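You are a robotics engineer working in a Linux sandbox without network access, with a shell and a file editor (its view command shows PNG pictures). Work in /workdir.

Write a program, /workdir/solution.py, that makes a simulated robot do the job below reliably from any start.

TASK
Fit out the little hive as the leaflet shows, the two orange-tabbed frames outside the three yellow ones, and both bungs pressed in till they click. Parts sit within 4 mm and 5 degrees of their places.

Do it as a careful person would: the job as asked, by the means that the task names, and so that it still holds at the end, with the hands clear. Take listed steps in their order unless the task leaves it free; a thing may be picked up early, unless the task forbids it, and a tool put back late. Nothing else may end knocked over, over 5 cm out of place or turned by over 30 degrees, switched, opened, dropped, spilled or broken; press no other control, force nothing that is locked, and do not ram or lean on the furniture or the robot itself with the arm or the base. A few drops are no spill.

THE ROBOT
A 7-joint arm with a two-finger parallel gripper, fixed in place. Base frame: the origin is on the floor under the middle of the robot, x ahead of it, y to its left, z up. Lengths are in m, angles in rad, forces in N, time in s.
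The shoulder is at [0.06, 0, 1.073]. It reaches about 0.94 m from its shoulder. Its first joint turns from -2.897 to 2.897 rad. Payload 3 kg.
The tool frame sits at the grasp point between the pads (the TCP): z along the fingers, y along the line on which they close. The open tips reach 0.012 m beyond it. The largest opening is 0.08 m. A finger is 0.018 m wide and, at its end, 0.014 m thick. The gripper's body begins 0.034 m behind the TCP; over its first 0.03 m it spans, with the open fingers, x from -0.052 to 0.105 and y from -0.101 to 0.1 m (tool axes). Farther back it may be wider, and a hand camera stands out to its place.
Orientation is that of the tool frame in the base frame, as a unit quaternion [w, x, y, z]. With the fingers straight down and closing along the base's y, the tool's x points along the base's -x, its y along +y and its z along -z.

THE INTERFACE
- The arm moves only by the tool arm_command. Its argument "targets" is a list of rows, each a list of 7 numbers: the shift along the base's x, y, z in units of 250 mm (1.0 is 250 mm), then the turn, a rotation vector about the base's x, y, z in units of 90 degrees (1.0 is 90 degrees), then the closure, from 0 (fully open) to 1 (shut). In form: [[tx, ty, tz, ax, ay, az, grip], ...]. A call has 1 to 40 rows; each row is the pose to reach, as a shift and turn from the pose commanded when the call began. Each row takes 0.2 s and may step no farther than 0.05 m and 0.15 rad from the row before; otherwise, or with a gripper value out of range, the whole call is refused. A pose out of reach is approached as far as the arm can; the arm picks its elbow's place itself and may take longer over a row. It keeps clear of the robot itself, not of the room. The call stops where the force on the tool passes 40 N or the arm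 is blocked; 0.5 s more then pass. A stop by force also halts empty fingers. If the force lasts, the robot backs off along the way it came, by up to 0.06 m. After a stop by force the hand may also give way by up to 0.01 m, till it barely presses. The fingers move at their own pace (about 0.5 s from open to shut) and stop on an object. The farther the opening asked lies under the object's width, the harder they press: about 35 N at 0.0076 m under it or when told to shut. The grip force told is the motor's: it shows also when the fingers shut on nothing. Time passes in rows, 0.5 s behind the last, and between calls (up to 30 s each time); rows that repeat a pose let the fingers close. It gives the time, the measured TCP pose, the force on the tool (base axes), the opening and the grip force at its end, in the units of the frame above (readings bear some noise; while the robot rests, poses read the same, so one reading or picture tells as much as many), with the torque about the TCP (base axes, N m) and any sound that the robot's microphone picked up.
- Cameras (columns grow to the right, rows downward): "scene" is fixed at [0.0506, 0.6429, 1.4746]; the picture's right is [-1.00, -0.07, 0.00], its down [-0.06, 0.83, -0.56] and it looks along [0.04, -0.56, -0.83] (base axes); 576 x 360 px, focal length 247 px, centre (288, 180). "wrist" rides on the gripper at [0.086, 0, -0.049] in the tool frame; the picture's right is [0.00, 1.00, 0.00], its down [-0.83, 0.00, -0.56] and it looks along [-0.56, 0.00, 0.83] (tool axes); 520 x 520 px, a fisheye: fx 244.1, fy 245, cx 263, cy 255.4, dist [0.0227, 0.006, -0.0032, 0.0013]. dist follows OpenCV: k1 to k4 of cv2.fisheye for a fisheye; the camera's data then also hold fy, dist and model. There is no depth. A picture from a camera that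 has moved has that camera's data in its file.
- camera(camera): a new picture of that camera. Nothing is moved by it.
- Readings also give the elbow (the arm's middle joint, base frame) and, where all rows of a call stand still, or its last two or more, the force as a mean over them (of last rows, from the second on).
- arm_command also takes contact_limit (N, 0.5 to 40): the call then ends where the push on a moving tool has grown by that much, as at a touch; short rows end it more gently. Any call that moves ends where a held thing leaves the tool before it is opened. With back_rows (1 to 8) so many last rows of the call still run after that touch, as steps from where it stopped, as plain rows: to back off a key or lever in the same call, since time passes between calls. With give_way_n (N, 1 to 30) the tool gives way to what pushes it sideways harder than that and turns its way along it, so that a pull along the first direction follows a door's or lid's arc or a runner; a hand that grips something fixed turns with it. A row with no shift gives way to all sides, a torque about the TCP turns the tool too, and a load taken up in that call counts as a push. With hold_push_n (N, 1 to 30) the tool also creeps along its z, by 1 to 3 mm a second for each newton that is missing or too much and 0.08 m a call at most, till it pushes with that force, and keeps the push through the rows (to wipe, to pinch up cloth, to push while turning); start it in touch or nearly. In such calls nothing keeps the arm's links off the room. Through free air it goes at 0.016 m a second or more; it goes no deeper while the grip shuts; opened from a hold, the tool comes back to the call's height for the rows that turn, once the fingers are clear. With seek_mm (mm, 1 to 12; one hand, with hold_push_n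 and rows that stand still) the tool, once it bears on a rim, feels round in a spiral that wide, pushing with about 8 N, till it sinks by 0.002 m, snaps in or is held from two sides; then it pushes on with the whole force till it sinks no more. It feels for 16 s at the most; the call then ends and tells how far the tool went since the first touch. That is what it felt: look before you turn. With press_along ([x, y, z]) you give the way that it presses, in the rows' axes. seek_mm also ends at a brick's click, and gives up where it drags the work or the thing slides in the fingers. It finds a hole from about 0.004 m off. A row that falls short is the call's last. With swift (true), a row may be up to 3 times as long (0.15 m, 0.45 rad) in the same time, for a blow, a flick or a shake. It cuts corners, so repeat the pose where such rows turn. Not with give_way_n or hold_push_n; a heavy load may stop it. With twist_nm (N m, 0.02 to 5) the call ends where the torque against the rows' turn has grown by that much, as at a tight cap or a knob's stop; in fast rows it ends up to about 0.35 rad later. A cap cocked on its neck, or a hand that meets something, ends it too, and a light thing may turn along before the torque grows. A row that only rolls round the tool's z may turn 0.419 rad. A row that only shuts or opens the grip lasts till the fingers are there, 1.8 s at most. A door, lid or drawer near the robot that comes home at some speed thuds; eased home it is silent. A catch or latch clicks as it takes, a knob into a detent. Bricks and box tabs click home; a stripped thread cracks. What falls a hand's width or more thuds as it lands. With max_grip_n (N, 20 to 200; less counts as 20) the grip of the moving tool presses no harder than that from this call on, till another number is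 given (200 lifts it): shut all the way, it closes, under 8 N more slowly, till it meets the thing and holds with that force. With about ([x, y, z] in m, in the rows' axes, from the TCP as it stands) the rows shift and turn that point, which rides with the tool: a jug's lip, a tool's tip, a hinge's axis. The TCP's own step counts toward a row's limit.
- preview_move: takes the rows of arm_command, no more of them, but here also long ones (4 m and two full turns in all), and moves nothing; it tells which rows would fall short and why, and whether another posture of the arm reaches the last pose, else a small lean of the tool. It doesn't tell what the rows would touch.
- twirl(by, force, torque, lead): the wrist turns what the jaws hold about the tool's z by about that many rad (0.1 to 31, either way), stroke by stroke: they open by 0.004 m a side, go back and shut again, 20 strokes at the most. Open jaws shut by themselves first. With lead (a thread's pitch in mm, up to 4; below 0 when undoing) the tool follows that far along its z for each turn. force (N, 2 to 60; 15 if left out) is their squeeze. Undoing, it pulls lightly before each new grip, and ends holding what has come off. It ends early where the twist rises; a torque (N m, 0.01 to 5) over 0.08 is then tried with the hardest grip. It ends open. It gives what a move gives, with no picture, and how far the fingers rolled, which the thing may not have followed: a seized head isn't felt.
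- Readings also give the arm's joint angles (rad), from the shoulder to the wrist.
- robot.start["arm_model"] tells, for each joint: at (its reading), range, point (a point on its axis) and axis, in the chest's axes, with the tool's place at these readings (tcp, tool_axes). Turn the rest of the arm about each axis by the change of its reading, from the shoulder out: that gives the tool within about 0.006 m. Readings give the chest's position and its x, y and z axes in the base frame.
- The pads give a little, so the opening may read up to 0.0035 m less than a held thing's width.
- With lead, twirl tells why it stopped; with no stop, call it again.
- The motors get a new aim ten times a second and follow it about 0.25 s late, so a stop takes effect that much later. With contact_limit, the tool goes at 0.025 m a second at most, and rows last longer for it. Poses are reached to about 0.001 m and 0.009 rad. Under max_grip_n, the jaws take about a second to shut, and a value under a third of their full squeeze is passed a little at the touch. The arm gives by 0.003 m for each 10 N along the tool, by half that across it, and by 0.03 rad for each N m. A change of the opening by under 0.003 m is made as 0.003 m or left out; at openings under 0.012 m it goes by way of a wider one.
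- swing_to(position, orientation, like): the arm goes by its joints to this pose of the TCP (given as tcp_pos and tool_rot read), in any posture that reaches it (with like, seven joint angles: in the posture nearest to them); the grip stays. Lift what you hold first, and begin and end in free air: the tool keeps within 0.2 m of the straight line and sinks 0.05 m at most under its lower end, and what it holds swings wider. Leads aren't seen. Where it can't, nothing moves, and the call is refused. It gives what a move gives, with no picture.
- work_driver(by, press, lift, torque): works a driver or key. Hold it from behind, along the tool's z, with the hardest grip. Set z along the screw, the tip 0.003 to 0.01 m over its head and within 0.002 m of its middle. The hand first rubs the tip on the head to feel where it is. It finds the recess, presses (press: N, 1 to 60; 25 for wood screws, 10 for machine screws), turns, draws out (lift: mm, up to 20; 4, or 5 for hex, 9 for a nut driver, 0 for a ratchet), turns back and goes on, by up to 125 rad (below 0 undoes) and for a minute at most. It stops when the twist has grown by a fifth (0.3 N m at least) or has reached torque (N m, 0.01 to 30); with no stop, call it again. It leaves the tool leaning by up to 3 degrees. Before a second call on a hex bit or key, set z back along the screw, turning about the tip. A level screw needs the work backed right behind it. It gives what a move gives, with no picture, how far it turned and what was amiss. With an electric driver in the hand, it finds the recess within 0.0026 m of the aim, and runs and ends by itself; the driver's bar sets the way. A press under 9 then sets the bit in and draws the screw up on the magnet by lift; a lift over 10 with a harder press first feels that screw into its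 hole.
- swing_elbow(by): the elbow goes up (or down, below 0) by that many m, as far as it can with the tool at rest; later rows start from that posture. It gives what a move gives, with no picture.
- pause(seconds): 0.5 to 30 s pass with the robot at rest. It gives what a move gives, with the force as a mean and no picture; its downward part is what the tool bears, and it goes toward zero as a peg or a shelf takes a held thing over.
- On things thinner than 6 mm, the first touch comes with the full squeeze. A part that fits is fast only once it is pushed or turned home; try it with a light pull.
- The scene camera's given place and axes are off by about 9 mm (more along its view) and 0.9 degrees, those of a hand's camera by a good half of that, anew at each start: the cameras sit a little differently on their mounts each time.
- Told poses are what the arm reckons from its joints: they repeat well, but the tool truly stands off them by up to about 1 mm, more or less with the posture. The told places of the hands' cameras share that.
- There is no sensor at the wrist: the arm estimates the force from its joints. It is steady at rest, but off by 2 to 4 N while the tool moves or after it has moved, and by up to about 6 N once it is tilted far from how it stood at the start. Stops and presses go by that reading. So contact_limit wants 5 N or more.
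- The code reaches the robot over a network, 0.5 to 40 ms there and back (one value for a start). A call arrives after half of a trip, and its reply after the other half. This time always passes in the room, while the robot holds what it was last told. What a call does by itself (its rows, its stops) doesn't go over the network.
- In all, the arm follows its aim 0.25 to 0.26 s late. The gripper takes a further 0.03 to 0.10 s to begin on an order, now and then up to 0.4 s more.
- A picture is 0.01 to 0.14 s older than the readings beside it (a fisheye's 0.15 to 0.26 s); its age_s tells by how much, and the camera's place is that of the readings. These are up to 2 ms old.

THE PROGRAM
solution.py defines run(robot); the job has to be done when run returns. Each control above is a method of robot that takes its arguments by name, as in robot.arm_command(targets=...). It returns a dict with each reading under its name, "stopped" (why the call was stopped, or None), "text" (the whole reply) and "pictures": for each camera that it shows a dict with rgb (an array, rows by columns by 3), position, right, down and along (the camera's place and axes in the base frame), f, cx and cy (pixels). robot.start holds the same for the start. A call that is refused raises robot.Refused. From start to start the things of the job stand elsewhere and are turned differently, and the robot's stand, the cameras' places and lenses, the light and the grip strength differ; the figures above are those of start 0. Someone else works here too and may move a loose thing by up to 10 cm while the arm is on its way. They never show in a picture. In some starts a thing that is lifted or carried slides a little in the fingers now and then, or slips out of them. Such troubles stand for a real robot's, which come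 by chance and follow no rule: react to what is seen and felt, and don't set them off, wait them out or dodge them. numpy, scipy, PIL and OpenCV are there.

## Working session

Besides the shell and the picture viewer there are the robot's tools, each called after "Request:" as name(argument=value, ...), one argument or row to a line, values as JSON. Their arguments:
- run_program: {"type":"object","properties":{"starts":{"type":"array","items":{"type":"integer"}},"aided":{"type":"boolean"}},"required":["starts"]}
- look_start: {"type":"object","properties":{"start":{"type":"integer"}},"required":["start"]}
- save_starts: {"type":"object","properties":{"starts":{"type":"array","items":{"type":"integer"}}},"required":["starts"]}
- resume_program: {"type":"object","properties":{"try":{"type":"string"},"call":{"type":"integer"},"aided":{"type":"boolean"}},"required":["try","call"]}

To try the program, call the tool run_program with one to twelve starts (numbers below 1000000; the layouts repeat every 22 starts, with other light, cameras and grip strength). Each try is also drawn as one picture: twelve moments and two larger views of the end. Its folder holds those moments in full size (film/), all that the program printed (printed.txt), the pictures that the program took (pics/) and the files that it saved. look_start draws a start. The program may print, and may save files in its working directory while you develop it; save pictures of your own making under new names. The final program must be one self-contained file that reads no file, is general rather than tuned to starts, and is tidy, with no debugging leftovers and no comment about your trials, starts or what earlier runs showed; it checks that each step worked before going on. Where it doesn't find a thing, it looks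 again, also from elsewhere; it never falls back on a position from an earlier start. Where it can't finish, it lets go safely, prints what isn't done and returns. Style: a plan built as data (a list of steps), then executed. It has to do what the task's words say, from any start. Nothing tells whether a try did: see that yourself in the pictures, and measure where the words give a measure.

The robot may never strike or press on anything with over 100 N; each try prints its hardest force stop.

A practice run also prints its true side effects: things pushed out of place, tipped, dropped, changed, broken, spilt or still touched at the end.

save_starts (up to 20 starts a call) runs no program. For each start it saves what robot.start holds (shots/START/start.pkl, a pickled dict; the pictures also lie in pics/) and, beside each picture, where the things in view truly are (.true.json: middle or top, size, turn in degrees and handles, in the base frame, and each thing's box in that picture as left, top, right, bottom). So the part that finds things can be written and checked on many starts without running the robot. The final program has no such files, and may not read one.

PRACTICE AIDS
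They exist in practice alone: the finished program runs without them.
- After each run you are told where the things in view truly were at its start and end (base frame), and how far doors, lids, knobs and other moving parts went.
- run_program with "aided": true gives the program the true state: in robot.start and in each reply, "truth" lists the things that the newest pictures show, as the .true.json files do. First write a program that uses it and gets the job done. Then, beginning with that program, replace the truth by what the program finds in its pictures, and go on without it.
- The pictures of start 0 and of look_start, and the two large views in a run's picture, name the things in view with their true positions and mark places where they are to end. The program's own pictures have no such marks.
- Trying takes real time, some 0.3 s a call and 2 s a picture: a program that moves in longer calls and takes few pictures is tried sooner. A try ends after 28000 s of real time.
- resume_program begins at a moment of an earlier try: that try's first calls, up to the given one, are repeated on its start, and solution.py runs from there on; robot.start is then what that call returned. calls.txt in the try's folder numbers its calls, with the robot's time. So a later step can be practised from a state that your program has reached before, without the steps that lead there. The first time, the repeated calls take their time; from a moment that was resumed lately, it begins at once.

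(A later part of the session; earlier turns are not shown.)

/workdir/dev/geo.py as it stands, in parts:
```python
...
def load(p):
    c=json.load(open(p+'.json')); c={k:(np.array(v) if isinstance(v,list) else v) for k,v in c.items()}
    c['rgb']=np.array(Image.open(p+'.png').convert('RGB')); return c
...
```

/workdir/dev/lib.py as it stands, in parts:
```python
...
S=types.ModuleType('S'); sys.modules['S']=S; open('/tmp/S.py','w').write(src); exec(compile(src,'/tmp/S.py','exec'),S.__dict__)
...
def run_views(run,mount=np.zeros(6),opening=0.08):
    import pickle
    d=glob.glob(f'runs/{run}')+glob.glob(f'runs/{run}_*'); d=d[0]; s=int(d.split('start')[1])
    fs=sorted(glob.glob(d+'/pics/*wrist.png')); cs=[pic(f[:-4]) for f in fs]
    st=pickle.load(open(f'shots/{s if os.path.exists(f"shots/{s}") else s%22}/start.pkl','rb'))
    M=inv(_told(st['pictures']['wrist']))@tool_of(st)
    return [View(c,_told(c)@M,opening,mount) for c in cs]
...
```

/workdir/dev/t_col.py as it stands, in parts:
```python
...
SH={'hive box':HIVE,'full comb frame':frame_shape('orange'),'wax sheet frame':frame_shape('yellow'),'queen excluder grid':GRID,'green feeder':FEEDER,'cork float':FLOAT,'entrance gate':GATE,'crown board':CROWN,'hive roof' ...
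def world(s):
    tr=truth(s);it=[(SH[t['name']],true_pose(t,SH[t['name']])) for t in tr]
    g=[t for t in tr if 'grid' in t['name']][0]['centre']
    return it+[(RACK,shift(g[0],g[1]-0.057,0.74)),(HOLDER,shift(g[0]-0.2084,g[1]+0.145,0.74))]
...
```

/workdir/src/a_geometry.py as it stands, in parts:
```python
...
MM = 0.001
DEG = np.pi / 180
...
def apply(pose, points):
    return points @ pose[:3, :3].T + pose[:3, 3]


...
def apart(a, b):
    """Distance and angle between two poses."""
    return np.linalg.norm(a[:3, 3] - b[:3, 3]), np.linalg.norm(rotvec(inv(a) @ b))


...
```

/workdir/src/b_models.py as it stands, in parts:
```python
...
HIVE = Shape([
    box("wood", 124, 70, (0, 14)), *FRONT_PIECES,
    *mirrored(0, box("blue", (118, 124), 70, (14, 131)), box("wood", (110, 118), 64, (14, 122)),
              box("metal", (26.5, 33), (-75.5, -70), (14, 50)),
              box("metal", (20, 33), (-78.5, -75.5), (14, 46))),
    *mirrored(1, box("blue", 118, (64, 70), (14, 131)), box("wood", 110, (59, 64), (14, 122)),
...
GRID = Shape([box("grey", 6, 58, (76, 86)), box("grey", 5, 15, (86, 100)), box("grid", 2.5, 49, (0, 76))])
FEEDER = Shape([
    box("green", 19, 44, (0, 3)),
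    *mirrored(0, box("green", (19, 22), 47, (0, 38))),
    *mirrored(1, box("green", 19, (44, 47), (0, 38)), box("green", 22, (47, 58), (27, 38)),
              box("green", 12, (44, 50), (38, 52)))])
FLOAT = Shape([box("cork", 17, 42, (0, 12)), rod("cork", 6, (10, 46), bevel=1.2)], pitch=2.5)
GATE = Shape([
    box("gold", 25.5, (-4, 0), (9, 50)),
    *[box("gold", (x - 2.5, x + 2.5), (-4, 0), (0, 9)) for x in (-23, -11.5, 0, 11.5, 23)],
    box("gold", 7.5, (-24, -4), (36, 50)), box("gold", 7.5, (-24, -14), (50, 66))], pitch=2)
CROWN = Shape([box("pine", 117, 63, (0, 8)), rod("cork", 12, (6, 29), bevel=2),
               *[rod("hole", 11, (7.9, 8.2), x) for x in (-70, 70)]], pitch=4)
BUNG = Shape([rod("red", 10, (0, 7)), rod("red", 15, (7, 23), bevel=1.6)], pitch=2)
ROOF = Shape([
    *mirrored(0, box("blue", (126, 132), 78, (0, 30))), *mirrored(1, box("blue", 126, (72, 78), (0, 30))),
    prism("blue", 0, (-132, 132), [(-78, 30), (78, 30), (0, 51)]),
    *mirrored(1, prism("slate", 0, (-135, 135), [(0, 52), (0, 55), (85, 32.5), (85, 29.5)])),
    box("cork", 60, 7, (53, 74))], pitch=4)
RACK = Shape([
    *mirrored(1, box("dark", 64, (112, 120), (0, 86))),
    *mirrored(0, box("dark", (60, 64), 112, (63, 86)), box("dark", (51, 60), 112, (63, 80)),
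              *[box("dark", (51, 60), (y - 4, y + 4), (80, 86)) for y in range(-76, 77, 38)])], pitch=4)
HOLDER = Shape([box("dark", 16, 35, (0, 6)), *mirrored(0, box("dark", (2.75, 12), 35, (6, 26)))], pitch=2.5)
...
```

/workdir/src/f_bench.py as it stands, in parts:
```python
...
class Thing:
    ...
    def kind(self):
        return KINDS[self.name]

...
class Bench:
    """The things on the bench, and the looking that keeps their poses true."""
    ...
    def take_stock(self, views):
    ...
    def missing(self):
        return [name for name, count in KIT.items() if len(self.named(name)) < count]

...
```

```bash
cd /workdir && cat src/e_arm.py src/f_bench.py; cat dev/lib.py dev/build.py
```

```text
# ---------------------------------------------------------------- the arm

DOWN = turn(y=np.pi)


def raised(pose, by):
    return shift(z=by) @ pose


def lean_and_yaw(tool):
    """The tool's orientation as a turn about the vertical, followed by a lean (a rotation vector)."""
    axis = np.cross((0, 0, -1), tool[:3, 2])
    lean = unit(axis) * np.arctan2(np.linalg.norm(axis), -tool[2, 2])
    return lean, heading(turn(*-lean) @ tool @ DOWN)


class Reach:
    """The arm's geometry: tells which poses of the tool it reaches with room to spare."""

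    def __init__(self, start):
        model, chest = start["arm_model"], np.array(start["chest position"])
        self.zero = np.array(model["at"])
        self.points, self.axes = np.array(model["point"]) + chest, unit(np.array(model["axis"]))
        self.tcp = np.array(model["tcp"]) + chest
        self.turned = Rotation.from_matrix(np.array(model["tool_axes"]).T).as_matrix()
        self.low, self.high = (np.array(model["range"]) + (0.12, -0.12)).T
        self.low[3] = 0.8
        self.shoulder = self.points[0]

    def radius(self, points):
        return np.linalg.norm((points - self.shoulder)[..., :2], axis=-1)

    def azimuth(self, points):
        return np.arctan2(points[..., 1] - self.shoulder[1], points[..., 0] - self.shoulder[0])

    def _forward(self, joints):
        turned, moved = np.eye(3)[None], np.zeros((1, 3))
        points, axes = np.zeros((2, len(joints), 7, 3))
        for i, (point, axis, angle) in enumerate(zip(self.points, self.axes, (joints - self.zero).T)):
            points[:, i], axes[:, i] = turned @ point + moved, turned @ axis
            turned = turned @ Rotation.from_rotvec(angle[:, None] * axis).as_matrix()
            moved = points[:, i] - turned @ point
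        return turned @ self.tcp + moved, turned @ self.turned, points, axes

    def solve(self, tools):
        """Joint angles for each pose, with the elbow up, and whether they reach it."""
        tools = np.array(tools).reshape(-1, 4, 4)
        joints = np.tile([0, 0.5, 0, 1.7, 0, 0.9, 0], (len(tools), 1))
        joints[:, 0] = self.azimuth(tools[:, :3, 3] - 0.2 * tools[:, :3, 2])
        joints[:, 6] = joints[:, 0] - [lean_and_yaw(tool)[1] for tool in tools]
        for step in range(24):
            tcp, turned, points, axes = self._forward(joints)
            twist = Rotation.from_matrix(tools[:, :3, :3] @ turned.transpose(0, 2, 1)).as_rotvec()
            miss = np.c_[tools[:, :3, 3] - tcp, 0.3 * twist]
            jacobian = np.concatenate([np.cross(axes, tcp[:, None] - points), 0.3 * axes], 2)
            square = jacobian.transpose(0, 2, 1) @ jacobian + 2e-4 * np.eye(6)
            change = (jacobian @ np.linalg.solve(square, miss[..., None]))[..., 0]
            joints += change / np.maximum(1, np.abs(change).max(1, keepdims=True) / 0.4)
            joints[:, 2] *= 0.8 if step < 14 else 1
            joints[:, :6] = np.clip(joints[:, :6], self.low[:6], self.high[:6])
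        middle = (self.low[6] + self.high[6]) / 2
        joints[:, 6] = middle + wrap(joints[:, 6] - middle)
        return joints, (np.abs(miss).max(1) < 0.7 * MM) & (np.abs(joints[:, 6] - middle) < self.high[6] - middle - 0.1)


class Arm:
    """Moves the tool through poses of the base frame."""

    def __init__(self, robot):
        self.robot, self.reach = robot, Reach(robot.start)
        self.asked = robot.start["gripper_width"]
        self.clicks = 0
        self._note(robot.start)

    def _note(self, reply):
        self.reply = reply
        w, *xyz = reply["tool_rot"]
        self.tool = shift(*reply["tcp_pos"])
        self.tool[:3, :3] = Rotation.from_quat([*xyz, w]).as_matrix()
        self.opening, self.joints = reply["gripper_width"], np.array(reply["joint angles"])

    def run(self, poses, **options):
        """Go through the poses, one each row.  False if something stopped the arm."""
        for first in range(0, len(poses), 40):
            start = poses[first - 1] if first else self.tool
            rows = [[*((pose - start)[:3, 3] / 0.25), *(rotvec(pose @ inv(start)) / (np.pi / 2)), 1 - self.asked / 0.08]
                    for pose in poses[first:first + 40]]
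            self._note(self.robot.arm_command(targets=np.round(rows, 5).tolist(), **options))
            if self.reply["stopped"]:
                return False
        return True

    def line(self, start, goal, step, spin=None):
        """Poses on the way to the goal, eased at both ends."""
        (lean_a, yaw_a), (lean_b, yaw_b) = lean_and_yaw(start), lean_and_yaw(goal)
        spin = wrap(yaw_b - yaw_a) if spin is None else spin + wrap(yaw_b - yaw_a - spin)
        way = (goal - start)[:3, 3]
        angle = abs(spin) + np.linalg.norm(lean_b - lean_a)
        count = int(1.25 * max(np.linalg.norm(way) / step, angle / min(0.14, 4.5 * step))) + 1
        speeds = np.clip(np.minimum(np.arange(count) + 1, count - np.arange(count)) / (0.2 * count + 1), 0, 1)
        return [shift(*(start[:3, 3] + t * way)) @ turn(*(lean_a + t * (lean_b - lean_a))) @ turn(z=yaw_a + t * spin) @ DOWN
                for t in np.cumsum(speeds) / speeds.sum()]

    def spin_to(self, goal):
        """How far the tool turns about the vertical on its way to the goal, given the wrist's range."""
        swing = self.reach.azimuth(goal[:3, 3]) - self.reach.azimuth(self.tool[:3, 3])
        return swing - (self.reach.solve([goal])[0][0, 6] - self.joints[6])

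    def move(self, goal, step=0.03, rest=0):
        return self.run(self.line(self.tool, goal, step) + [goal] * rest)

    def travel(self, goal, level, load, step):
        """Up, across and down to the goal.  On the way across, the load (points of the tool's frame) is above the level."""
        spin = self.spin_to(goal)
        hang = max(-(load @ pose[2, :3]).min() for pose in [self.tool, *self.line(self.tool, goal, 0.1, spin)])
        up, over = (raised(pose, max(0, level + hang - pose[2, 3])) for pose in (self.tool, goal))
        return self.run(self.line(self.tool, up, step) + self.line(up, over, step, spin)
                        + self.line(over, goal, step) + [goal] * 2)

    def settle(self, goal):
        """Go to a pose close by, exactly."""
        for _ in range(3):
            distance, angle = apart(self.tool, goal)
            if distance < 0.25 * MM and angle < 0.15 * DEG:
                break
            if not self.move(goal, 0.01, rest=1):
                return False
        return True

    def feel(self, goal, limit=7.0, step=4 * MM):
        """Go straight to the goal, but stop at a touch.  Returns the distance left."""
        start, way = self.tool, (goal - self.tool)[:3, 3]
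        count = int(np.linalg.norm(way) / step) + 1
        twist = rotvec(goal @ inv(start))
        self.run([shift(*(start[:3, 3] + t * way)) @ turn(*(t * twist)) @ shift(*-start[:3, 3]) @ start
                  for t in np.arange(1, count + 1) / count], contact_limit=limit)
        return max(0.0, (goal - self.tool)[:3, 3] @ unit(way))

    def set_opening(self, opening):
        self.asked = min(opening, 0.08)
        self.run([self.tool] * 3)


# ---------------------------------------------------------------- what is on the bench

KIT = {"hive": 1, "crown board": 1, "roof": 1, "orange frame": 2, "yellow frame": 3, "grid": 1, "rack": 1,
       "feeder": 1, "float": 1, "bung": 2, "holder": 1, "gate": 1}
WORK_AREA = np.array([(0.3, -0.42), (0.98, 0.8)])
BENCH_HEIGHT = 0.74
# Where the tool goes to overlook the bench: x, y, height over the bench, yaw and lean away from the camera.
OUTLOOKS = [(0.58, -0.2, 0.3, -20, 20), (0.62, 0.0, 0.3, 0, 15), (0.74, -0.08, 0.3, 150, 10),
            (0.7, 0.26, 0.32, 175, 10), (0.56, 0.42, 0.28, 100, 15), (0.55, 0.5, 0.28, 35, 10),
            (0.58, 0.26, 0.3, 15, 15), (0.52, 0.12, 0.24, -70, 10)]
MORE_OUTLOOKS = [(0.5, -0.3, 0.22, -90, 20), (0.76, -0.24, 0.25, 90, 15), (0.8, 0.1, 0.27, 170, 20),
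                 (0.7, 0.44, 0.3, 150, 20), (0.48, 0.6, 0.24, 60, 20), (0.45, 0.3, 0.22, 30, 25)]


class Trouble(Exception):
    """Something did not go as meant; the message says what."""


@dataclass(eq=False)
class Thing:
    name: str
    pose: np.ndarray
    fitted: bool = False

    @property
    def kind(self):
        return KINDS[self.name]

    @property
    def shape(self):
        return self.kind.shape

    @property
    def middle(self):
        return apply(self.pose, self.shape.middle)


def gap(one, two):
    """The clearance between two placed shapes, up to 40 mm."""
    (a, pose_a), (b, pose_b) = one, two
    least = 40 * MM
    if np.linalg.norm(apply(pose_a, a.middle) - apply(pose_b, b.middle)) < a.radius + b.radius + least:
        b_in_a = inv(pose_a) @ pose_b
        for shape, points in ((a, apply(b_in_a, b.outline)), (b, apply(inv(b_in_a), a.corners))):
            points = points[((points > shape.low - least) & (points < shape.high + least)).all(1)]
            least = min(least, shape.distance(points).min(initial=least))
    return least


class Bench:
    """The things on the bench, and the looking that keeps their poses true."""

    def __init__(self, arm):
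        self.arm = arm
        self.things = []
        self.mount = np.zeros(6)
        self.table, self.table_rgb = BENCH_HEIGHT, None
        self.ground = None

    def named(self, name):
        return [thing for thing in self.things if thing.name == name]

    @property
    def hive(self):
        return self.named("hive")[0]

    def others(self, *leave_out):
        return [(thing.shape, thing.pose) for thing in self.things if thing not in leave_out]

    def top(self, *leave_out):
        """The height of the tallest thing."""
        return max([apply(pose, shape.corners)[:, 2].max() for shape, pose in self.others(*leave_out)]
                   + [self.table + HIVE.high[2]])

    def room(self, parts, *leave_out):
        """The clearance of placed shapes to the things."""
        return min([gap(part, other) for part in parts for other in self.others(*leave_out)] + [40 * MM])

    def over_table(self, parts):
        return min(apply(pose, shape.corners)[:, 2].min() for shape, pose in parts) - self.table

    def on_ground(self, shape, pose, overhang=0.0):
        """Whether the shape stands within the part of the bench that was seen to bear things."""
        return (apply(pose, shape.corners)[:, :2] @ self.ground[:, :2].T + self.ground[:, 2]).max() < overhang

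    def go_to(self, tool, load=(), step=0.045):
        """Travel above all things."""
        points = np.vstack([apply(pose, shape.corners) for shape, pose in [*hand_parts(np.eye(4), 0.08), *load]])
        return self.arm.travel(tool, self.top() + 20 * MM, points, step)

    def look(self):
        picture = self.arm.robot.camera(camera="wrist")["pictures"]["wrist"]
        return View(picture, self.arm.tool, self.arm.opening, self.mount)

    def overlook(self, outlooks):
        views = []
        self.arm.asked = 0.08
        for x, y, height, yaw, lean in outlooks:
            self.go_to(shift(x, y, self.table + height) @ turn(z=yaw * DEG) @ turn(y=lean * DEG) @ DOWN)
            views.append(self.look())
        return views

    def survey(self):
        """Calibrate the camera and find everything."""
        views = self.overlook(OUTLOOKS)
        self.take_stock(views)
        if self.missing():
            self.find_missing(views + self.overlook(MORE_OUTLOOKS))
        if not self.named("hive"):
            raise Trouble("the hive is not to be seen")
        feet = np.vstack([apply(pose, shape.corners)[:, :2] for shape, pose in self.others()])
        self.ground = ConvexHull(feet).equations

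    def take_stock(self, views):
        self.mount = mount_from_features(views)
        for view in views:
            view.set_mount(self.mount)
        spots = np.array([(x, y, self.table) for x in np.arange(0.5, 0.85, 0.01) for y in np.arange(-0.15, 0.45, 0.01)])
        self.table_rgb = np.median(np.vstack([v.sample(v.pixels(spots[v.shows(spots)])[None])[0] for v in views]), 0)
        self.find_missing(views, ["hive"])
        if self.things:
            hive = self.hive
            hive.pose = fit(HIVE, hive.pose, views, hive.pose, (0, 0, DEG, 2 * MM, 2 * MM, 6 * MM))[0]
            self.table = hive.pose[2, 3]
            self.find_missing(views, ["crown board", "roof"])
            self.mount, poses = mount_from_edges(views, self.mount, self.others())
            for thing, pose in zip(self.things, poses):
                thing.pose = pose
            self.table = hive.pose[2, 3]
        self.find_missing(views)

    def missing(self):
        return [name for name, count in KIT.items() if len(self.named(name)) < count]

    def find_missing(self, views, names=None, area=WORK_AREA, fallen=False):
        for name in names or self.missing():
            kind, wanted = KINDS[name], KIT[name] - len(self.named(name))
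            screens = [(HIVE_BLOCK, hive.pose) for hive in self.named("hive")]
            rests = kind.rests + (kind.fallen if fallen else [])
            guesses = likely_poses(kind, rests, views, self.table, self.table_rgb, area, screens, 3 + 2 * wanted)
            found = sorted((self.judge(name, pose, views) for pose in guesses), key=lambda pair: -pair[0])
            log(name, [round(q, 2) for q, _ in found]) #DEV
            for quality, pose in found:
                if quality > 0.2 and len(self.named(name)) < KIT[name] and self.room([(kind.shape, pose)]) > -3 * MM \
                        and not any(kind.same(pose, twin.pose, 15 * MM, np.pi) for twin in self.named(name)):
                    self.things.append(Thing(name, self.facing(pose, views) if name == "hive" else pose))

    def judge(self, name, pose, views, *leave_out):
        """Fit a resting thing of that name near the pose.  Returns how well it is seen there, and the pose."""
        kind, others = KINDS[name], self.others(*leave_out)
        others = [other for other in others if gap(other, (kind.shape, pose)) > -6 * MM]
        middle = apply(pose, kind.shape.middle)
        views = sorted(views, key=lambda v: -len(visible_edges(kind.shape, pose, v, others)) / np.linalg.norm(v.eye - middle))[:4]
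        askew = 0 if kind.round and abs(pose[2, 2]) > 0.99 else 6 * DEG
        pose, edges = fit_standing(kind.shape, pose, views, others, 6 * MM, askew)
        return edges * self.colour(kind, pose, views, others), pose

    def colour(self, kind, pose, views, others):
        return min(colour_share(kind.shape, pose, views, self.table_rgb, others, [c]) for c in kind.colours)

    def facing(self, pose, views):
        """Of the hive's two ways round, the one whose landing board and label are there."""
        def evidence(way):
            front = colour_share(HIVE_FRONT, way, views, self.table_rgb, [(HIVE_BLOCK, way)])
            way, edges = fit_standing(HIVE, way, views, (), 2 * MM, DEG)
            log("front", front, edges) #DEV
            return edges + 0.3 * front, way
        return max(map(evidence, (pose, pose @ turn(z=np.pi))), key=lambda pair: pair[0])[1]


import sys,glob,json,os,time
import numpy as np,cv2
from PIL import Image
os.chdir('/workdir')
src=''.join(open(f).read() for f in sorted(glob.glob('src/*.py')))
import types
S=types.ModuleType('S'); sys.modules['S']=S; open('/tmp/S.py','w').write(src); exec(compile(src,'/tmp/S.py','exec'),S.__dict__)
globals().update({k:v for k,v in S.__dict__.items() if not k.startswith('__')})
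def pic(p):
    c=json.load(open(p+'.json')); c['rgb']=np.array(Image.open(p+'.png').convert('RGB')); return c
_c=pic('start0/pics/000_wrist'); 
def _told(c):
    T=shift(*c['position']); T[:3,:3]=Rotation.from_matrix(np.array([c['right'],c['down'],c['along']]).T).as_matrix(); return T
def tool_of(r):
    q=r['tool_rot']; T=shift(*r['tcp_pos']); T[:3,:3]=Rotation.from_quat([*q[1:],q[0]]).as_matrix(); return T
def run_views(run,mount=np.zeros(6),opening=0.08):
    import pickle
    d=glob.glob(f'runs/{run}')+glob.glob(f'runs/{run}_*'); d=d[0]; s=int(d.split('start')[1])
    fs=sorted(glob.glob(d+'/pics/*wrist.png')); cs=[pic(f[:-4]) for f in fs]
    st=pickle.load(open(f'shots/{s if os.path.exists(f"shots/{s}") else s%22}/start.pkl','rb'))
    M=inv(_told(st['pictures']['wrist']))@tool_of(st)
    return [View(c,_told(c)@M,opening,mount) for c in cs]
def truth(s):
    th={}
    for c in ('scene','wrist'):
        for t in json.load(open(f'shots/{s}/pics/000_{c}.true.json'))['things']: th[(t['name'],tuple(t['centre']))]=t
    return list(th.values())
def true_pose(t,shape):
    R=turn(z=t['yaw']*DEG)
    if t['tilt'] and 'gate' in t['name']: R=R@turn(x=t['tilt']*DEG)
    return shift(*t['centre'])@R@shift(*-shape.middle)
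def overlay(view,items,n=640,pad=1.15,gain=1.4,others=(),dots=True,centre=None,radius=None):
    sh,T=items[0]; c=apply(T,sh.middle if centre is None else np.array(centre)*MM); rad=(sh.radius if radius is None else radius*MM)*pad
    d=unit(c-view.eye); u=unit(np.cross(d,[0,0,1.]) if abs(d[2])<0.97 else np.cross(d,view.pose[:3,1])); v=np.cross(d,u)
    a=(np.arange(n)+.5)/n*2*rad-rad
    P=c+a[None,:,None]*u+a[:,None,None]*v
    m=view.pixels(P).astype(np.float32); im=cv2.remap(view.rgb,m[...,0],m[...,1],cv2.INTER_CUBIC)
    im=np.clip(255*(im/255.)**(1/gain),0,255).astype(np.uint8)
    L=np.linalg.norm(c-view.eye)
    for sh,T in items:
        if not dots: break
        i=visible_edges(sh,T,view,others); p=apply(T,sh.edge[i])-view.eye; p=p*(L/(p@d))[:,None]
        for x,y in zip((p@u+rad)/2/rad*n-.5,(p@v+rad)/2/rad*n-.5):
            if abs(x)<3000 and abs(y)<3000: cv2.circle(im,(int(x*16),int(y*16)),20,(255,0,0),-1,cv2.LINE_AA,4)
    return im
def save(rows,f='dev/m.png'):
    rs=[]
    for r in rows:
        if not len(r): continue
        h=max(i.shape[0] for i in r); rs.append(np.hstack([np.pad(i,((0,h-i.shape[0]),(0,4),(0,0))) for i in r]))
    w=max(r.shape[1] for r in rs)
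    Image.fromarray(np.vstack([np.pad(r,((0,4),(0,w-r.shape[1]),(0,0))) for r in rs])).save(f)
def grid(ims,cols): save([ims[i:i+cols] for i in range(0,len(ims),cols)])

def refine_model(shape,T,V,sym=(0,1),others=(),show=True,free=(2,3,4),widths=(3,2,1.5,1,1),minw=6):
    """solve for a shift of each axis-aligned plane (mm)"""
    E=[Edges(shape,T,v,others,6) for v in V]; E=[e for e in E if len(e.index)>3]
    keys={}
    def key(p,n):
        a=int(np.abs(n).argmax())
        if abs(n[a])<0.999:
            if shape.smooth.any() and abs(n[2])<0.01: return ('r',round(float(np.hypot(p[0] if abs(p[0])<.04 else abs(p[0])-.07,p[1]))*1000),1),1
            return ('s',round(float(p@n)*1000,1),round(abs(n[2]),1)),1
        c=round(p[a]*1000,2); s=int(np.sign(n[a]))
        if a in sym and c<0: return ('xyz'[a],-c,-s),1
        return ('xyz'[a],c,s),1
    rows=[]
    for e in E:
        r=[]
        for k,i in enumerate(e.index):
            p=shape.edge[i];n1,n2=shape.one[i],shape.two[i];g=e.rate[k]@T[:3,:3]
            if shape.smooth[i]: r.append([(keys.setdefault(key(p,unit(n1+n2)+[0.01,0.05,0])[0],len(keys)),g@unit(n1+n2))]);continue
            A=np.linalg.pinv(np.array([n1,n2]))
            r.append([(keys.setdefault(key(p,n)[0],len(keys)),g@A[:,j]) for j,n in enumerate((n1,n2))])
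        rows.append(r)
    Js=[]
    for e,r in zip(E,rows):
        J=np.zeros((len(r),len(keys)))
        for k,x in enumerate(r):
            for j,g in x: J[k,j]+=g*0.0015
        Js.append(np.c_[J,(e.jacobian(T)*[.02,.02,.02,.002,.002,.002])[:,list(free)]])
    a=settle(E,Js,np.zeros(Js[0].shape[1]),widths)
    W=sum((J**2).T@e.match(J@a,1)[1] for e,J in zip(E,Js))
    if show:
        print(' | '.join(f"{k[0]}{k[1]:g}{'+' if k[2]>0 else '-'} -> {k[1]+(k[2] if k[0] in 'xyz' else 1)*a[j]*1.5:.1f} ({W[j]:.0f})" for k,j in sorted(keys.items()) if W[j]>minw))
        print('pose',np.round(a[len(keys):]*np.array([1.146,1.146,1.146,2,2,2])[list(free)],2))
    return a
import glob,sys
src=''.join(open(f).read() for f in sorted(glob.glob('/workdir/src/*.py')))
if 'final' in sys.argv: src=''.join(l for l in src.splitlines(True) if not l.rstrip().endswith('#DEV'))
for a in sys.argv[1:]:
    if a.endswith('.py'): src+='\n\n'+open(a).read()
open('/workdir/solution.py','w').write(src.rstrip()+'\n')
compile(src,'solution.py','exec');print(len(src.splitlines()),'lines')
```

```bash
cd /workdir && ls runs runs/012_start12 runs/012_start12/pics | head -80; cat dev/t_col.py dev/t_find.py dev/lay.py; python3 -c "
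import json
for t in json.load(open('shots/4/pics/000_scene.true.json'))['things']: print(t)
"
```

```text
runs:
002_start1
004_start4
005_start4
006_start4
007_start4
008_start4
009_start0
009_start1
009_start10
009_start11
009_start2
009_start3
009_start5
009_start6
009_start7
009_start8
009_start9
010_start4
011_start0
012_start1
012_start11
012_start12
012_start16
012_start20
012_start21
012_start7
012_start8

runs/012_start12:
calls.txt
film
film.png
pics
printed.txt
solution.py

runs/012_start12/pics:
000_scene.json
000_scene.png
000_wrist.json
000_wrist.png
002_wrist.json
002_wrist.png
005_wrist.json
005_wrist.png
008_wrist.json
008_wrist.png
010_wrist.json
010_wrist.png
013_wrist.json
013_wrist.png
015_wrist.json
015_wrist.png
018_wrist.json
018_wrist.png
020_wrist.json
020_wrist.png
023_wrist.json
023_wrist.png
026_wrist.json
026_wrist.png
028_wrist.json
028_wrist.png
031_wrist.json
031_wrist.png
033_wrist.json
033_wrist.png
036_wrist.json
036_wrist.png
import sys;sys.path.insert(0,'/workdir/dev')
from lib import *
import pickle
M=pickle.load(open('dev/mounts.pkl','rb'))
SH={'hive box':HIVE,'full comb frame':frame_shape('orange'),'wax sheet frame':frame_shape('yellow'),'queen excluder grid':GRID,'green feeder':FEEDER,'cork float':FLOAT,'entrance gate':GATE,'crown board':CROWN,'hive roof':ROOF,'red bung':BUNG}
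def world(s):
    tr=truth(s);it=[(SH[t['name']],true_pose(t,SH[t['name']])) for t in tr]
    g=[t for t in tr if 'grid' in t['name']][0]['centre']
    return it+[(RACK,shift(g[0],g[1]-0.057,0.74)),(HOLDER,shift(g[0]-0.2084,g[1]+0.145,0.74))]
if __name__=='__main__':
  D={}
  for run,(m,H) in M.items():
    s=int(run.split('start')[1]);V=run_views(run,m)[:10];it=world(s);tabs=[]
    g=it[-2][1][:3,3]
    X=np.array([(g[0]+x,g[1]+y,0.74) for x in np.arange(-.27,.12,.01) for y in np.arange(-.2,.7,.01)])
    for v in V:
        p=X[v.shows(X,it)];c=v.sample(v.pixels(p)[None])[0];tabs.append(c)
    ref=np.median(np.vstack(tabs),0);print(s,ref.round(),[int(np.median(t[:,1])) for t in tabs])
    for v,t in zip(V,tabs):
        D.setdefault('table',[]).append(t/ref)
        for k,(sh,T) in enumerate(it):
            eye=apply(inv(T),v.eye);si=unit(eye-sh.face);ok=(si*sh.normal).sum(1)>0.4
            ok[ok]=~sh.hides(eye,sh.face[ok]+0.5*MM*si[ok]);ok[ok]=v.shows(apply(T,sh.face[ok]),it[:k]+it[k+1:])
            if not ok.any(): continue
            c=v.sample(v.pixels(apply(T,sh.face[ok]))[None])[0]/ref
            for n in set(sh.face_colour[ok]):
                top=(sh.normal[ok]@T[2,:3]>0.7)
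                for nm,mk in (('T',top),('s',~top)):
                    D.setdefault(n+('F' if sh is FLOAT else 'H' if sh is HIVE else '')+'.'+nm,[]).append(c[(sh.face_colour[ok]==n)&mk])
  for n,c in sorted(D.items()):
    c=np.log(np.vstack(c)+0.05)-np.log(1.05)
    if len(c)<30: continue
    f=np.c_[c[:,0]-c[:,1],c[:,2]-c[:,1],c[:,1]]
    print(f'{n:10s}',len(c),*[np.percentile(f[:,i],[10,50,90]).round(2) for i in range(3)])
import sys;sys.path.insert(0,'/workdir/dev')
from t_col import *
NM={'hive':HIVE,'rack':RACK,'roof':ROOF,'crown':CROWN,'holder':HOLDER,'feeder':FEEDER,'float':FLOAT,'bung':BUNG,'gate':GATE,'orange':SH['full comb frame'],'yellow':SH['wax sheet frame'],'grid':GRID}
BLOCK=Shape([box('blue',123,69,(0,130))],pitch=20)
for run,(m,H) in list(M.items())[int(sys.argv[1]):int(sys.argv[2])]:
    s=int(run.split('start')[1]);V=run_views(run,m)[:8];it=world(s)
    X=np.array([(x,y,0.74) for x in np.arange(.5,.85,.01) for y in np.arange(-.15,.45,.01)])
    ref=np.median(np.vstack([v.sample(v.pixels(X[v.shows(X)])[None])[0] for v in V]),0)
    print('start',s,ref.round())
    for n in (sys.argv[3:] or NM):
        sh=NM[n];k=KINDS[n];t0=time.time();oth=[] if n=='hive' else [(BLOCK,H)]
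        ps=likely_poses(k,V,0.74,ref,((.33,-.4),(.95,.78)),oth,5);t1=time.time();o=''
        for p in ps:
            W=sorted(V,key=lambda v:-len(visible_edges(k.shape,p,v,oth))/np.linalg.norm(v.eye-p[:3,3]))[:4]
            p2,q=fit_standing(k.shape,p,W,oth,5*MM,6*DEG);c=colour_share(k.shape,p2,W,ref,oth)
            ok=any(a is sh and k.same(p2,T,4*MM,4*DEG) for a,T in it)
            o+=f" {'*' if ok else ' '}{q:.2f}/{c:.2f}"
        print(f'  {n:7s}',o,f'   {t1-t0:.1f} {time.time()-t1:.1f}s')
import json,pickle,sys
import numpy as np
for s in list(range(24))+[27,29]:
    d=pickle.load(open(f'shots/{s}/start.pkl','rb'))
    th={}
    for c in ('scene','wrist'):
        for t in json.load(open(f'shots/{s}/pics/000_{c}.true.json'))['things']:
            th[(t['name'],tuple(t['centre']))]=t
    o=f'{s:2d} '
    for nm in ('hive box','queen','green','cork','entrance','crown','hive roof','red'):
        for k in sorted(th):
            t=th[k]
            if t['name'].startswith(nm):
                o+=f"{t['name'].split()[-1][:4]}({t['centre'][0]*1000:.0f},{t['centre'][1]*1000:.0f}"+(f",{t['yaw']:.0f}" if nm!='red' else '')+(f" T{t['tilt']} z{t['centre'][2]}" if t['tilt'] not in (0,90) else '')+") "
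    print(o, ''.join(th[k]['name'][0] for k in sorted(th,key=lambda k:k[1][1]) if 'frame' in k[0] or 'grid' in k[0]))
{'name': 'hive box', 'centre': [0.686, 0.118, 0.805], 'size': [0.248, 0.172, 0.131], 'yaw': 177.0, 'tilt': 0, 'foot_top_z': [0.74, 0.871], 'box': [357, 120, 433, 170]}
{'name': 'full comb frame', 'centre': [0.705, -0.124, 0.797], 'size': [0.02, 0.116, 0.094], 'yaw': -90.0, 'tilt': 0, 'foot_top_z': [0.75, 0.844], 'box': [411, 174, 446, 195]}
{'name': 'wax sheet frame', 'centre': [0.705, -0.01, 0.797], 'size': [0.02, 0.116, 0.094], 'yaw': -90.0, 'tilt': 0, 'foot_top_z': [0.75, 0.844], 'box': [396, 154, 427, 174]}
{'name': 'wax sheet frame', 'centre': [0.705, -0.086, 0.797], 'size': [0.02, 0.116, 0.094], 'yaw': -90.0, 'tilt': 0, 'foot_top_z': [0.75, 0.844], 'box': [405, 167, 439, 187]}
{'name': 'wax sheet frame', 'centre': [0.705, -0.2, 0.797], 'size': [0.02, 0.116, 0.094], 'yaw': -90.0, 'tilt': 0, 'foot_top_z': [0.75, 0.844], 'box': [423, 189, 460, 211]}
{'name': 'full comb frame', 'centre': [0.705, -0.162, 0.797], 'size': [0.02, 0.116, 0.094], 'yaw': -90.0, 'tilt': 0, 'foot_top_z': [0.75, 0.844], 'box': [417, 181, 453, 202]}
{'name': 'queen excluder grid', 'centre': [0.705, -0.048, 0.794], 'size': [0.012, 0.116, 0.1], 'yaw': -90.0, 'tilt': 0, 'foot_top_z': [0.744, 0.844], 'box': [400, 161, 432, 180]}
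{'name': 'green feeder', 'centre': [0.553, -0.052, 0.766], 'size': [0.044, 0.116, 0.052], 'yaw': 117.0, 'tilt': 0, 'foot_top_z': [0.74, 0.792], 'box': [367, 171, 393, 196]}
{'name': 'cork float', 'centre': [0.549, -0.153, 0.763], 'size': [0.034, 0.084, 0.046], 'yaw': 121.0, 'tilt': 0, 'foot_top_z': [0.74, 0.786], 'box': [381, 196, 400, 216]}
{'name': 'entrance gate', 'centre': [0.502, 0.275, 0.752], 'size': [0.051, 0.024, 0.066], 'yaw': 12.0, 'tilt': 90, 'foot_top_z': [0.74, 0.764], 'box': [329, 130, 343, 143]}
{'name': 'crown board', 'centre': [0.512, 0.481, 0.754], 'size': [0.234, 0.126, 0.029], 'yaw': -94.0, 'tilt': 0, 'foot_top_z': [0.74, 0.769], 'box': [308, 101, 341, 129]}
{'name': 'hive roof', 'centre': [0.713, 0.544, 0.777], 'size': [0.27, 0.168, 0.074], 'yaw': -76.0, 'tilt': 0, 'foot_top_z': [0.74, 0.814], 'box': [327, 84, 380, 119]}
{'name': 'red bung', 'centre': [0.656, 0.273, 0.751], 'size': [0.03, 0.03, 0.023], 'yaw': 111.0, 'tilt': 0, 'foot_top_z': [0.74, 0.763]}
{'name': 'red bung', 'centre': [0.595, 0.285, 0.751], 'size': [0.03, 0.03, 0.023], 'yaw': 163.0, 'tilt': 0, 'foot_top_z': [0.74, 0.763], 'box': [350, 129, 356, 135]}
```

View /workdir/start0/pics/000_scene.png

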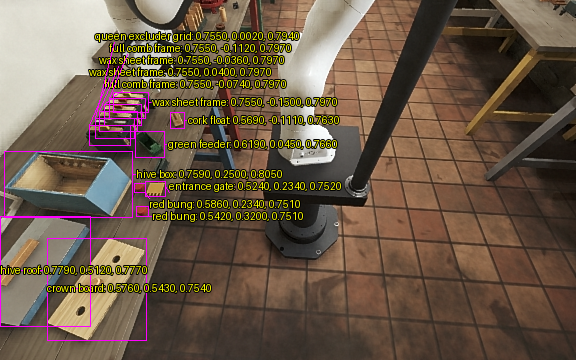

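```bash
cd /workdir && cat > dev/t_stock.py <<'E'
import sys;sys.path.insert(0,'/workdir/dev')
from t_col import *
NAMES={'hive':HIVE,'rack':RACK,'roof':ROOF,'crown board':CROWN,'holder':HOLDER,'feeder':FEEDER,'float':FLOAT,'bung':BUNG,'gate':GATE,'orange frame':SH['full comb frame'],'yellow frame':SH['wax sheet frame'],'grid':GRID}
def report(b,s):
    it=world(s);o=''
    for t in b.things:
        c=[(np.linalg.norm(apply(T,sh.middle)-t.middle),T) for sh,T in it if sh is NAMES[t.name]]
        d,T=min(c,key=lambda p:p[0]);a=min(apart(T@w,t.pose)[1] for w in t.kind.twins)
        o+=f"{t.name[:4]} {d/MM:.1f}/{0 if t.kind.round else a/DEG:.1f} "
    print(' =>',s,f'table {b.table:.4f}',o,'MISSING',b.missing())
if __name__=='__main__':
  if 'q' in sys.argv: S.log=lambda *a:None
  for s in [int(a) for a in sys.argv[1:] if a.isdigit()]:
    V=run_views(f'012_start{s}');b=Bench(None);t0=time.time()
    b.take_stock(V[1:9]);print(time.time()-t0)
    report(b,s)
E
export OMP_NUM_THREADS=1; (python3 dev/t_stock.py 12 16 20 21 > /tmp/a.txt 2>&1 &  python3 dev/t_stock.py 1 7 11 8 > /tmp/b.txt 2>&1; wait); cat /tmp/a.txt /tmp/b.txt | sed 's/np.float64(\([^)]*\))/\1/g'
```

```text
hive [0.48, 0.39, 0.33, 0.28, 0.25]
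front 0.63 0.55
front 0.08 0.47
crown board [0.74, 0.28, 0.26, 0.18, 0.17]
roof [0.57, 0.57, 0.56, 0.25, 0.14]
orange frame [0.32, 0.26, 0.19, 0.18, 0.17, 0.16, 0.16]
yellow frame [0.36, 0.35, 0.33, 0.2, 0.17, 0.16, 0.16, 0.14, 0.13]
grid [0.37, 0.29, 0.28, 0.27, 0.27]
rack [0.31, 0.3, 0.19, 0.07, 0.06]
feeder [0.56, 0.56, 0.27, 0.26, 0.21]
float [0.56, 0.52, 0.29, 0.1, 0.06]
bung [0.67, 0.66, 0.14, 0.1, 0.06, 0.06, 0.06]
holder [0.56, 0.29, 0.23, 0.18, 0.13]
gate [0.7, 0.46, 0.44, 0.25, 0.22]
18.93695378303528
 => 12 table 0.7406 hive 1.5/0.4 crow 1.4/0.1 roof 1.4/0.4 oran 1.3/0.3 oran 1.9/1.0 yell 1.3/0.3 yell 1.3/0.1 yell 1.4/0.0 grid 1.4/0.1 rack 2.1/0.3 feed 0.9/0.0 floa 1.6/0.4 bung 1.5/0.0 bung 1.8/0.0 hold 3.2/0.2 gate 0.7/0.1  MISSING []
hive [0.43, 0.4, 0.22, 0.17, 0.17]
front 0.73 0.53
front 0.22 0.48
crown board [0.75, 0.52, 0.36, 0.35, 0.27]
roof [0.64, 0.64, 0.54, 0.38, 0.33]
orange frame [0.37, 0.29, 0.19, 0.17, 0.17, 0.17, 0.17]
yellow frame [0.43, 0.36, 0.33, 0.16, 0.16, 0.16, 0.14, 0.14, 0.13]
grid [0.34, 0.3, 0.26, 0.25, 0.11]
rack [0.34, 0.25, 0.19, 0.06, 0.05]
feeder [0.56, 0.56, 0.29, 0.2, 0.18]
float [0.5, 0.5, 0.23, 0.11, 0.09]
bung [0.64, 0.63, 0.15, 0.11, 0.1, 0.09, 0.08]
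holder [0.6, 0.59, 0.33, 0.31, 0.27]
gate [0.71, 0.34, 0.29, 0.29, 0.26]
20.316107034683228
 => 16 table 0.7427 hive 3.3/0.1 crow 3.2/0.2 roof 2.7/0.2 oran 2.8/0.0 oran 2.7/0.3 yell 2.8/0.1 yell 2.7/0.3 yell 2.8/0.2 grid 2.8/0.3 rack 3.0/0.0 feed 2.8/0.4 floa 3.1/0.2 bung 3.2/0.0 bung 3.4/0.0 hold 3.9/0.1 gate 2.8/0.3  MISSING []
hive [0.66, 0.58, 0.29, 0.28, 0.26]
front 0.71 0.73
front 0.0 0.67
crown board [0.73, 0.37, 0.34, 0.31, 0.19]
roof [0.61, 0.35, 0.34, 0.31, 0.16]
orange frame [0.37, 0.3, 0.28, 0.17, 0.15, 0.14, 0.12]
yellow frame [0.37, 0.29, 0.24, 0.19, 0.18, 0.16, 0.14, 0.11, 0.11]
grid [0.39, 0.14, 0.13, 0.1, np.float32(0.0)]
rack [0.27, 0.08, 0.05, 0.05, 0.03]
feeder [0.61, 0.61, 0.55, 0.36, 0.19]
float [0.68, 0.67, 0.54, 0.13, 0.13]
bung [0.65, 0.65, 0.14, 0.1, 0.1, 0.09, 0.09]
holder [0.6, 0.45, 0.28, 0.21, 0.12]
gate [0.7, 0.4, 0.38, 0.29, 0.21]
20.563717126846313
 => 20 table 0.7427 hive 3.3/0.3 crow 3.4/0.5 roof 2.9/0.6 oran 3.1/0.0 oran 3.1/0.3 yell 3.2/0.2 yell 2.9/0.2 yell 2.9/0.2 grid 3.0/0.1 feed 2.9/0.3 floa 3.1/0.3 bung 3.8/0.0 bung 3.4/0.0 hold 4.1/0.3 gate 2.8/0.5  MISSING ['rack']
hive [0.52, 0.4, 0.24, 0.22, 0.13]
front 0.75 0.55
front 0.0 0.47
crown board [0.71, 0.7, 0.33, 0.27, 0.17]
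roof [0.67, 0.66, 0.37, 0.26, 0.06]
orange frame [0.34, 0.32, 0.18, 0.17, 0.14, 0.13, 0.12]
yellow frame [0.45, 0.29, 0.28, 0.16, 0.16, 0.16, 0.12, 0.1, 0.05]
grid [0.36, 0.33, 0.21, 0.12, 0.09]
rack [0.2, 0.18, 0.16, 0.03, 0.03]
feeder [0.48, 0.47, 0.47, 0.25, 0.16]
float [0.44, 0.44, 0.15, 0.1, 0.1]
bung [0.62, 0.58, 0.17, 0.12, 0.12, 0.11, 0.1]
holder [0.46, 0.2, 0.16, 0.13, 0.13]
gate [0.57, 0.36, 0.33, 0.27, 0.25]
20.204927682876587
 => 21 table 0.7423 hive 2.8/0.1 crow 3.0/0.1 roof 2.3/0.4 oran 2.3/0.2 oran 2.3/0.4 yell 2.3/0.1 yell 2.4/0.1 yell 2.3/0.7 grid 2.3/0.1 feed 2.3/0.1 floa 2.3/1.2 bung 2.8/0.0 bung 2.8/0.0 hold 2.5/0.6 gate 1.5/4.8  MISSING ['rack']
hive [0.47, 0.43, 0.35, 0.21, 0.08]
front 0.83 0.55
front 0.0 0.5
crown board [0.76, 0.76, 0.73, 0.32, 0.19]
roof [0.61, 0.59, 0.59, 0.32, 0.27]
orange frame [0.36, 0.25, 0.21, 0.19, 0.18, 0.17, 0.14]
yellow frame [0.45, 0.36, 0.28, 0.2, 0.16, 0.14, 0.13, 0.12, 0.11]
grid [0.4, 0.24, 0.21, 0.11, 0.11]
rack [0.25, 0.21, 0.1, 0.04, 0.04]
feeder [0.5, 0.49, 0.29, 0.28, 0.17]
float [0.6, 0.58, 0.3, 0.17, 0.11]
bung [0.64, 0.42, 0.03]
holder [0.57, 0.27, 0.22, 0.17, 0.16]
gate [0.72, 0.39, 0.27, 0.25, 0.24]
18.47194790840149
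 => 1 table 0.7431 hive 4.2/0.0 crow 4.3/0.2 roof 3.9/0.4 oran 3.8/0.1 oran 3.6/0.1 yell 3.8/0.0 yell 3.9/0.5 yell 3.8/0.3 grid 3.7/0.2 feed 3.6/0.2 floa 3.7/0.6 bung 4.1/0.0 bung 4.2/0.0 hold 5.3/0.2 gate 3.7/0.2  MISSING ['rack']
hive [0.51, 0.46, 0.21, 0.18, 0.06]
front 0.84 0.56
front 0.05 0.51
crown board [0.78, 0.78, 0.35, 0.22, 0.18]
roof [0.6, 0.6, 0.6, 0.25, 0.19]
orange frame [0.33, 0.26, 0.16, 0.16, 0.15, 0.14, 0.02]
yellow frame [0.4, 0.35, 0.31, 0.16, 0.15, 0.14, 0.11, 0.1, 0.08]
grid [0.36, 0.28, 0.22, 0.17, 0.08]
rack [0.25, 0.24, 0.05, 0.04, 0.03]
feeder [0.57, 0.57, 0.57, 0.35, 0.25]
float [0.62, 0.61, 0.31, 0.15, 0.13]
bung [0.62, 0.57, 0.15, 0.12, 0.09, 0.06, 0.06]
holder [0.16, 0.16, 0.16, 0.15, 0.13]
gate [0.13, 0.11, 0.1, 0.09, 0.07]
19.651302576065063
 => 7 table 0.7420 hive 2.7/0.0 crow 2.6/0.4 roof 2.1/0.1 oran 2.3/0.0 oran 2.4/0.1 yell 2.3/0.2 yell 2.2/0.1 yell 2.0/0.1 grid 2.2/0.1 feed 2.1/0.1 floa 2.1/0.2 bung 2.5/0.0 bung 2.5/0.0  MISSING ['rack', 'holder', 'gate']
hive [0.44, 0.43, 0.35, 0.29, 0.14]
front 0.45 0.53
front 0.03 0.5
crown board [0.76, 0.75, 0.28, 0.23, 0.18]
roof [0.63, 0.62, 0.27, 0.24, 0.15]
orange frame [0.34, 0.3, 0.17, 0.16, 0.16, 0.15, 0.12]
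yellow frame [0.44, 0.34, 0.34, 0.17, 0.15, 0.12, 0.12, 0.1, 0.07]
grid [0.37, 0.31, 0.3, 0.25, 0.11]
rack [0.33, 0.3, 0.21, 0.16, 0.07]
feeder [0.52, 0.34, 0.14, 0.08, 0.08]
float [0.56, 0.56, 0.32, 0.15, 0.11]
bung [0.67, 0.64, 0.16, 0.15, 0.13, 0.09, 0.06]
holder [0.58, 0.57, 0.26, 0.25, 0.16]
gate [0.77, 0.37, 0.33, 0.26, 0.24]
20.194895267486572
 => 11 table 0.7400 hive 1.1/0.2 crow 0.7/0.5 roof 0.7/0.2 oran 0.7/0.3 oran 0.5/0.2 yell 0.6/0.2 yell 0.8/0.1 yell 0.5/0.1 grid 0.9/0.2 feed 0.7/0.0 floa 0.4/0.4 bung 1.1/0.0 bung 1.0/0.0 hold 2.3/0.1 gate 0.7/0.1  MISSING ['rack']
hive [0.52, 0.49, 0.24, 0.18, 0.17]
front 0.72 0.56
front 0.0 0.52
crown board [0.71, 0.26, 0.24, 0.15, 0.14]
roof [0.67, 0.66, 0.27, 0.26, 0.15]
orange frame [0.33, 0.22, 0.21, 0.19, 0.17, 0.16, 0.16]
yellow frame [0.33, 0.33, 0.29, 0.17, 0.14, 0.14, 0.14, 0.13, 0.11]
grid [0.42, 0.31, 0.24, 0.21, 0.2]
rack [0.28, 0.18, 0.11, 0.06, 0.05]
feeder [0.53, 0.52, 0.26, 0.23, 0.15]
float [0.51, 0.5, 0.31, 0.11, 0.11]
bung [0.68, 0.64]
holder [0.64, 0.31, 0.29, 0.18, 0.17]
gate [0.74, 0.5, 0.37, 0.28, 0.26]
19.190406322479248
 => 8 table 0.7433 hive 3.8/0.4 crow 4.1/0.6 roof 3.3/0.3 oran 3.3/0.1 oran 3.6/0.3 yell 3.3/0.2 yell 3.3/0.3 yell 3.3/0.3 grid 3.3/0.2 feed 3.4/0.7 floa 3.7/0.4 bung 4.0/0.0 bung 4.1/0.0 hold 4.7/0.4 gate 3.4/0.4  MISSING ['rack']
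```

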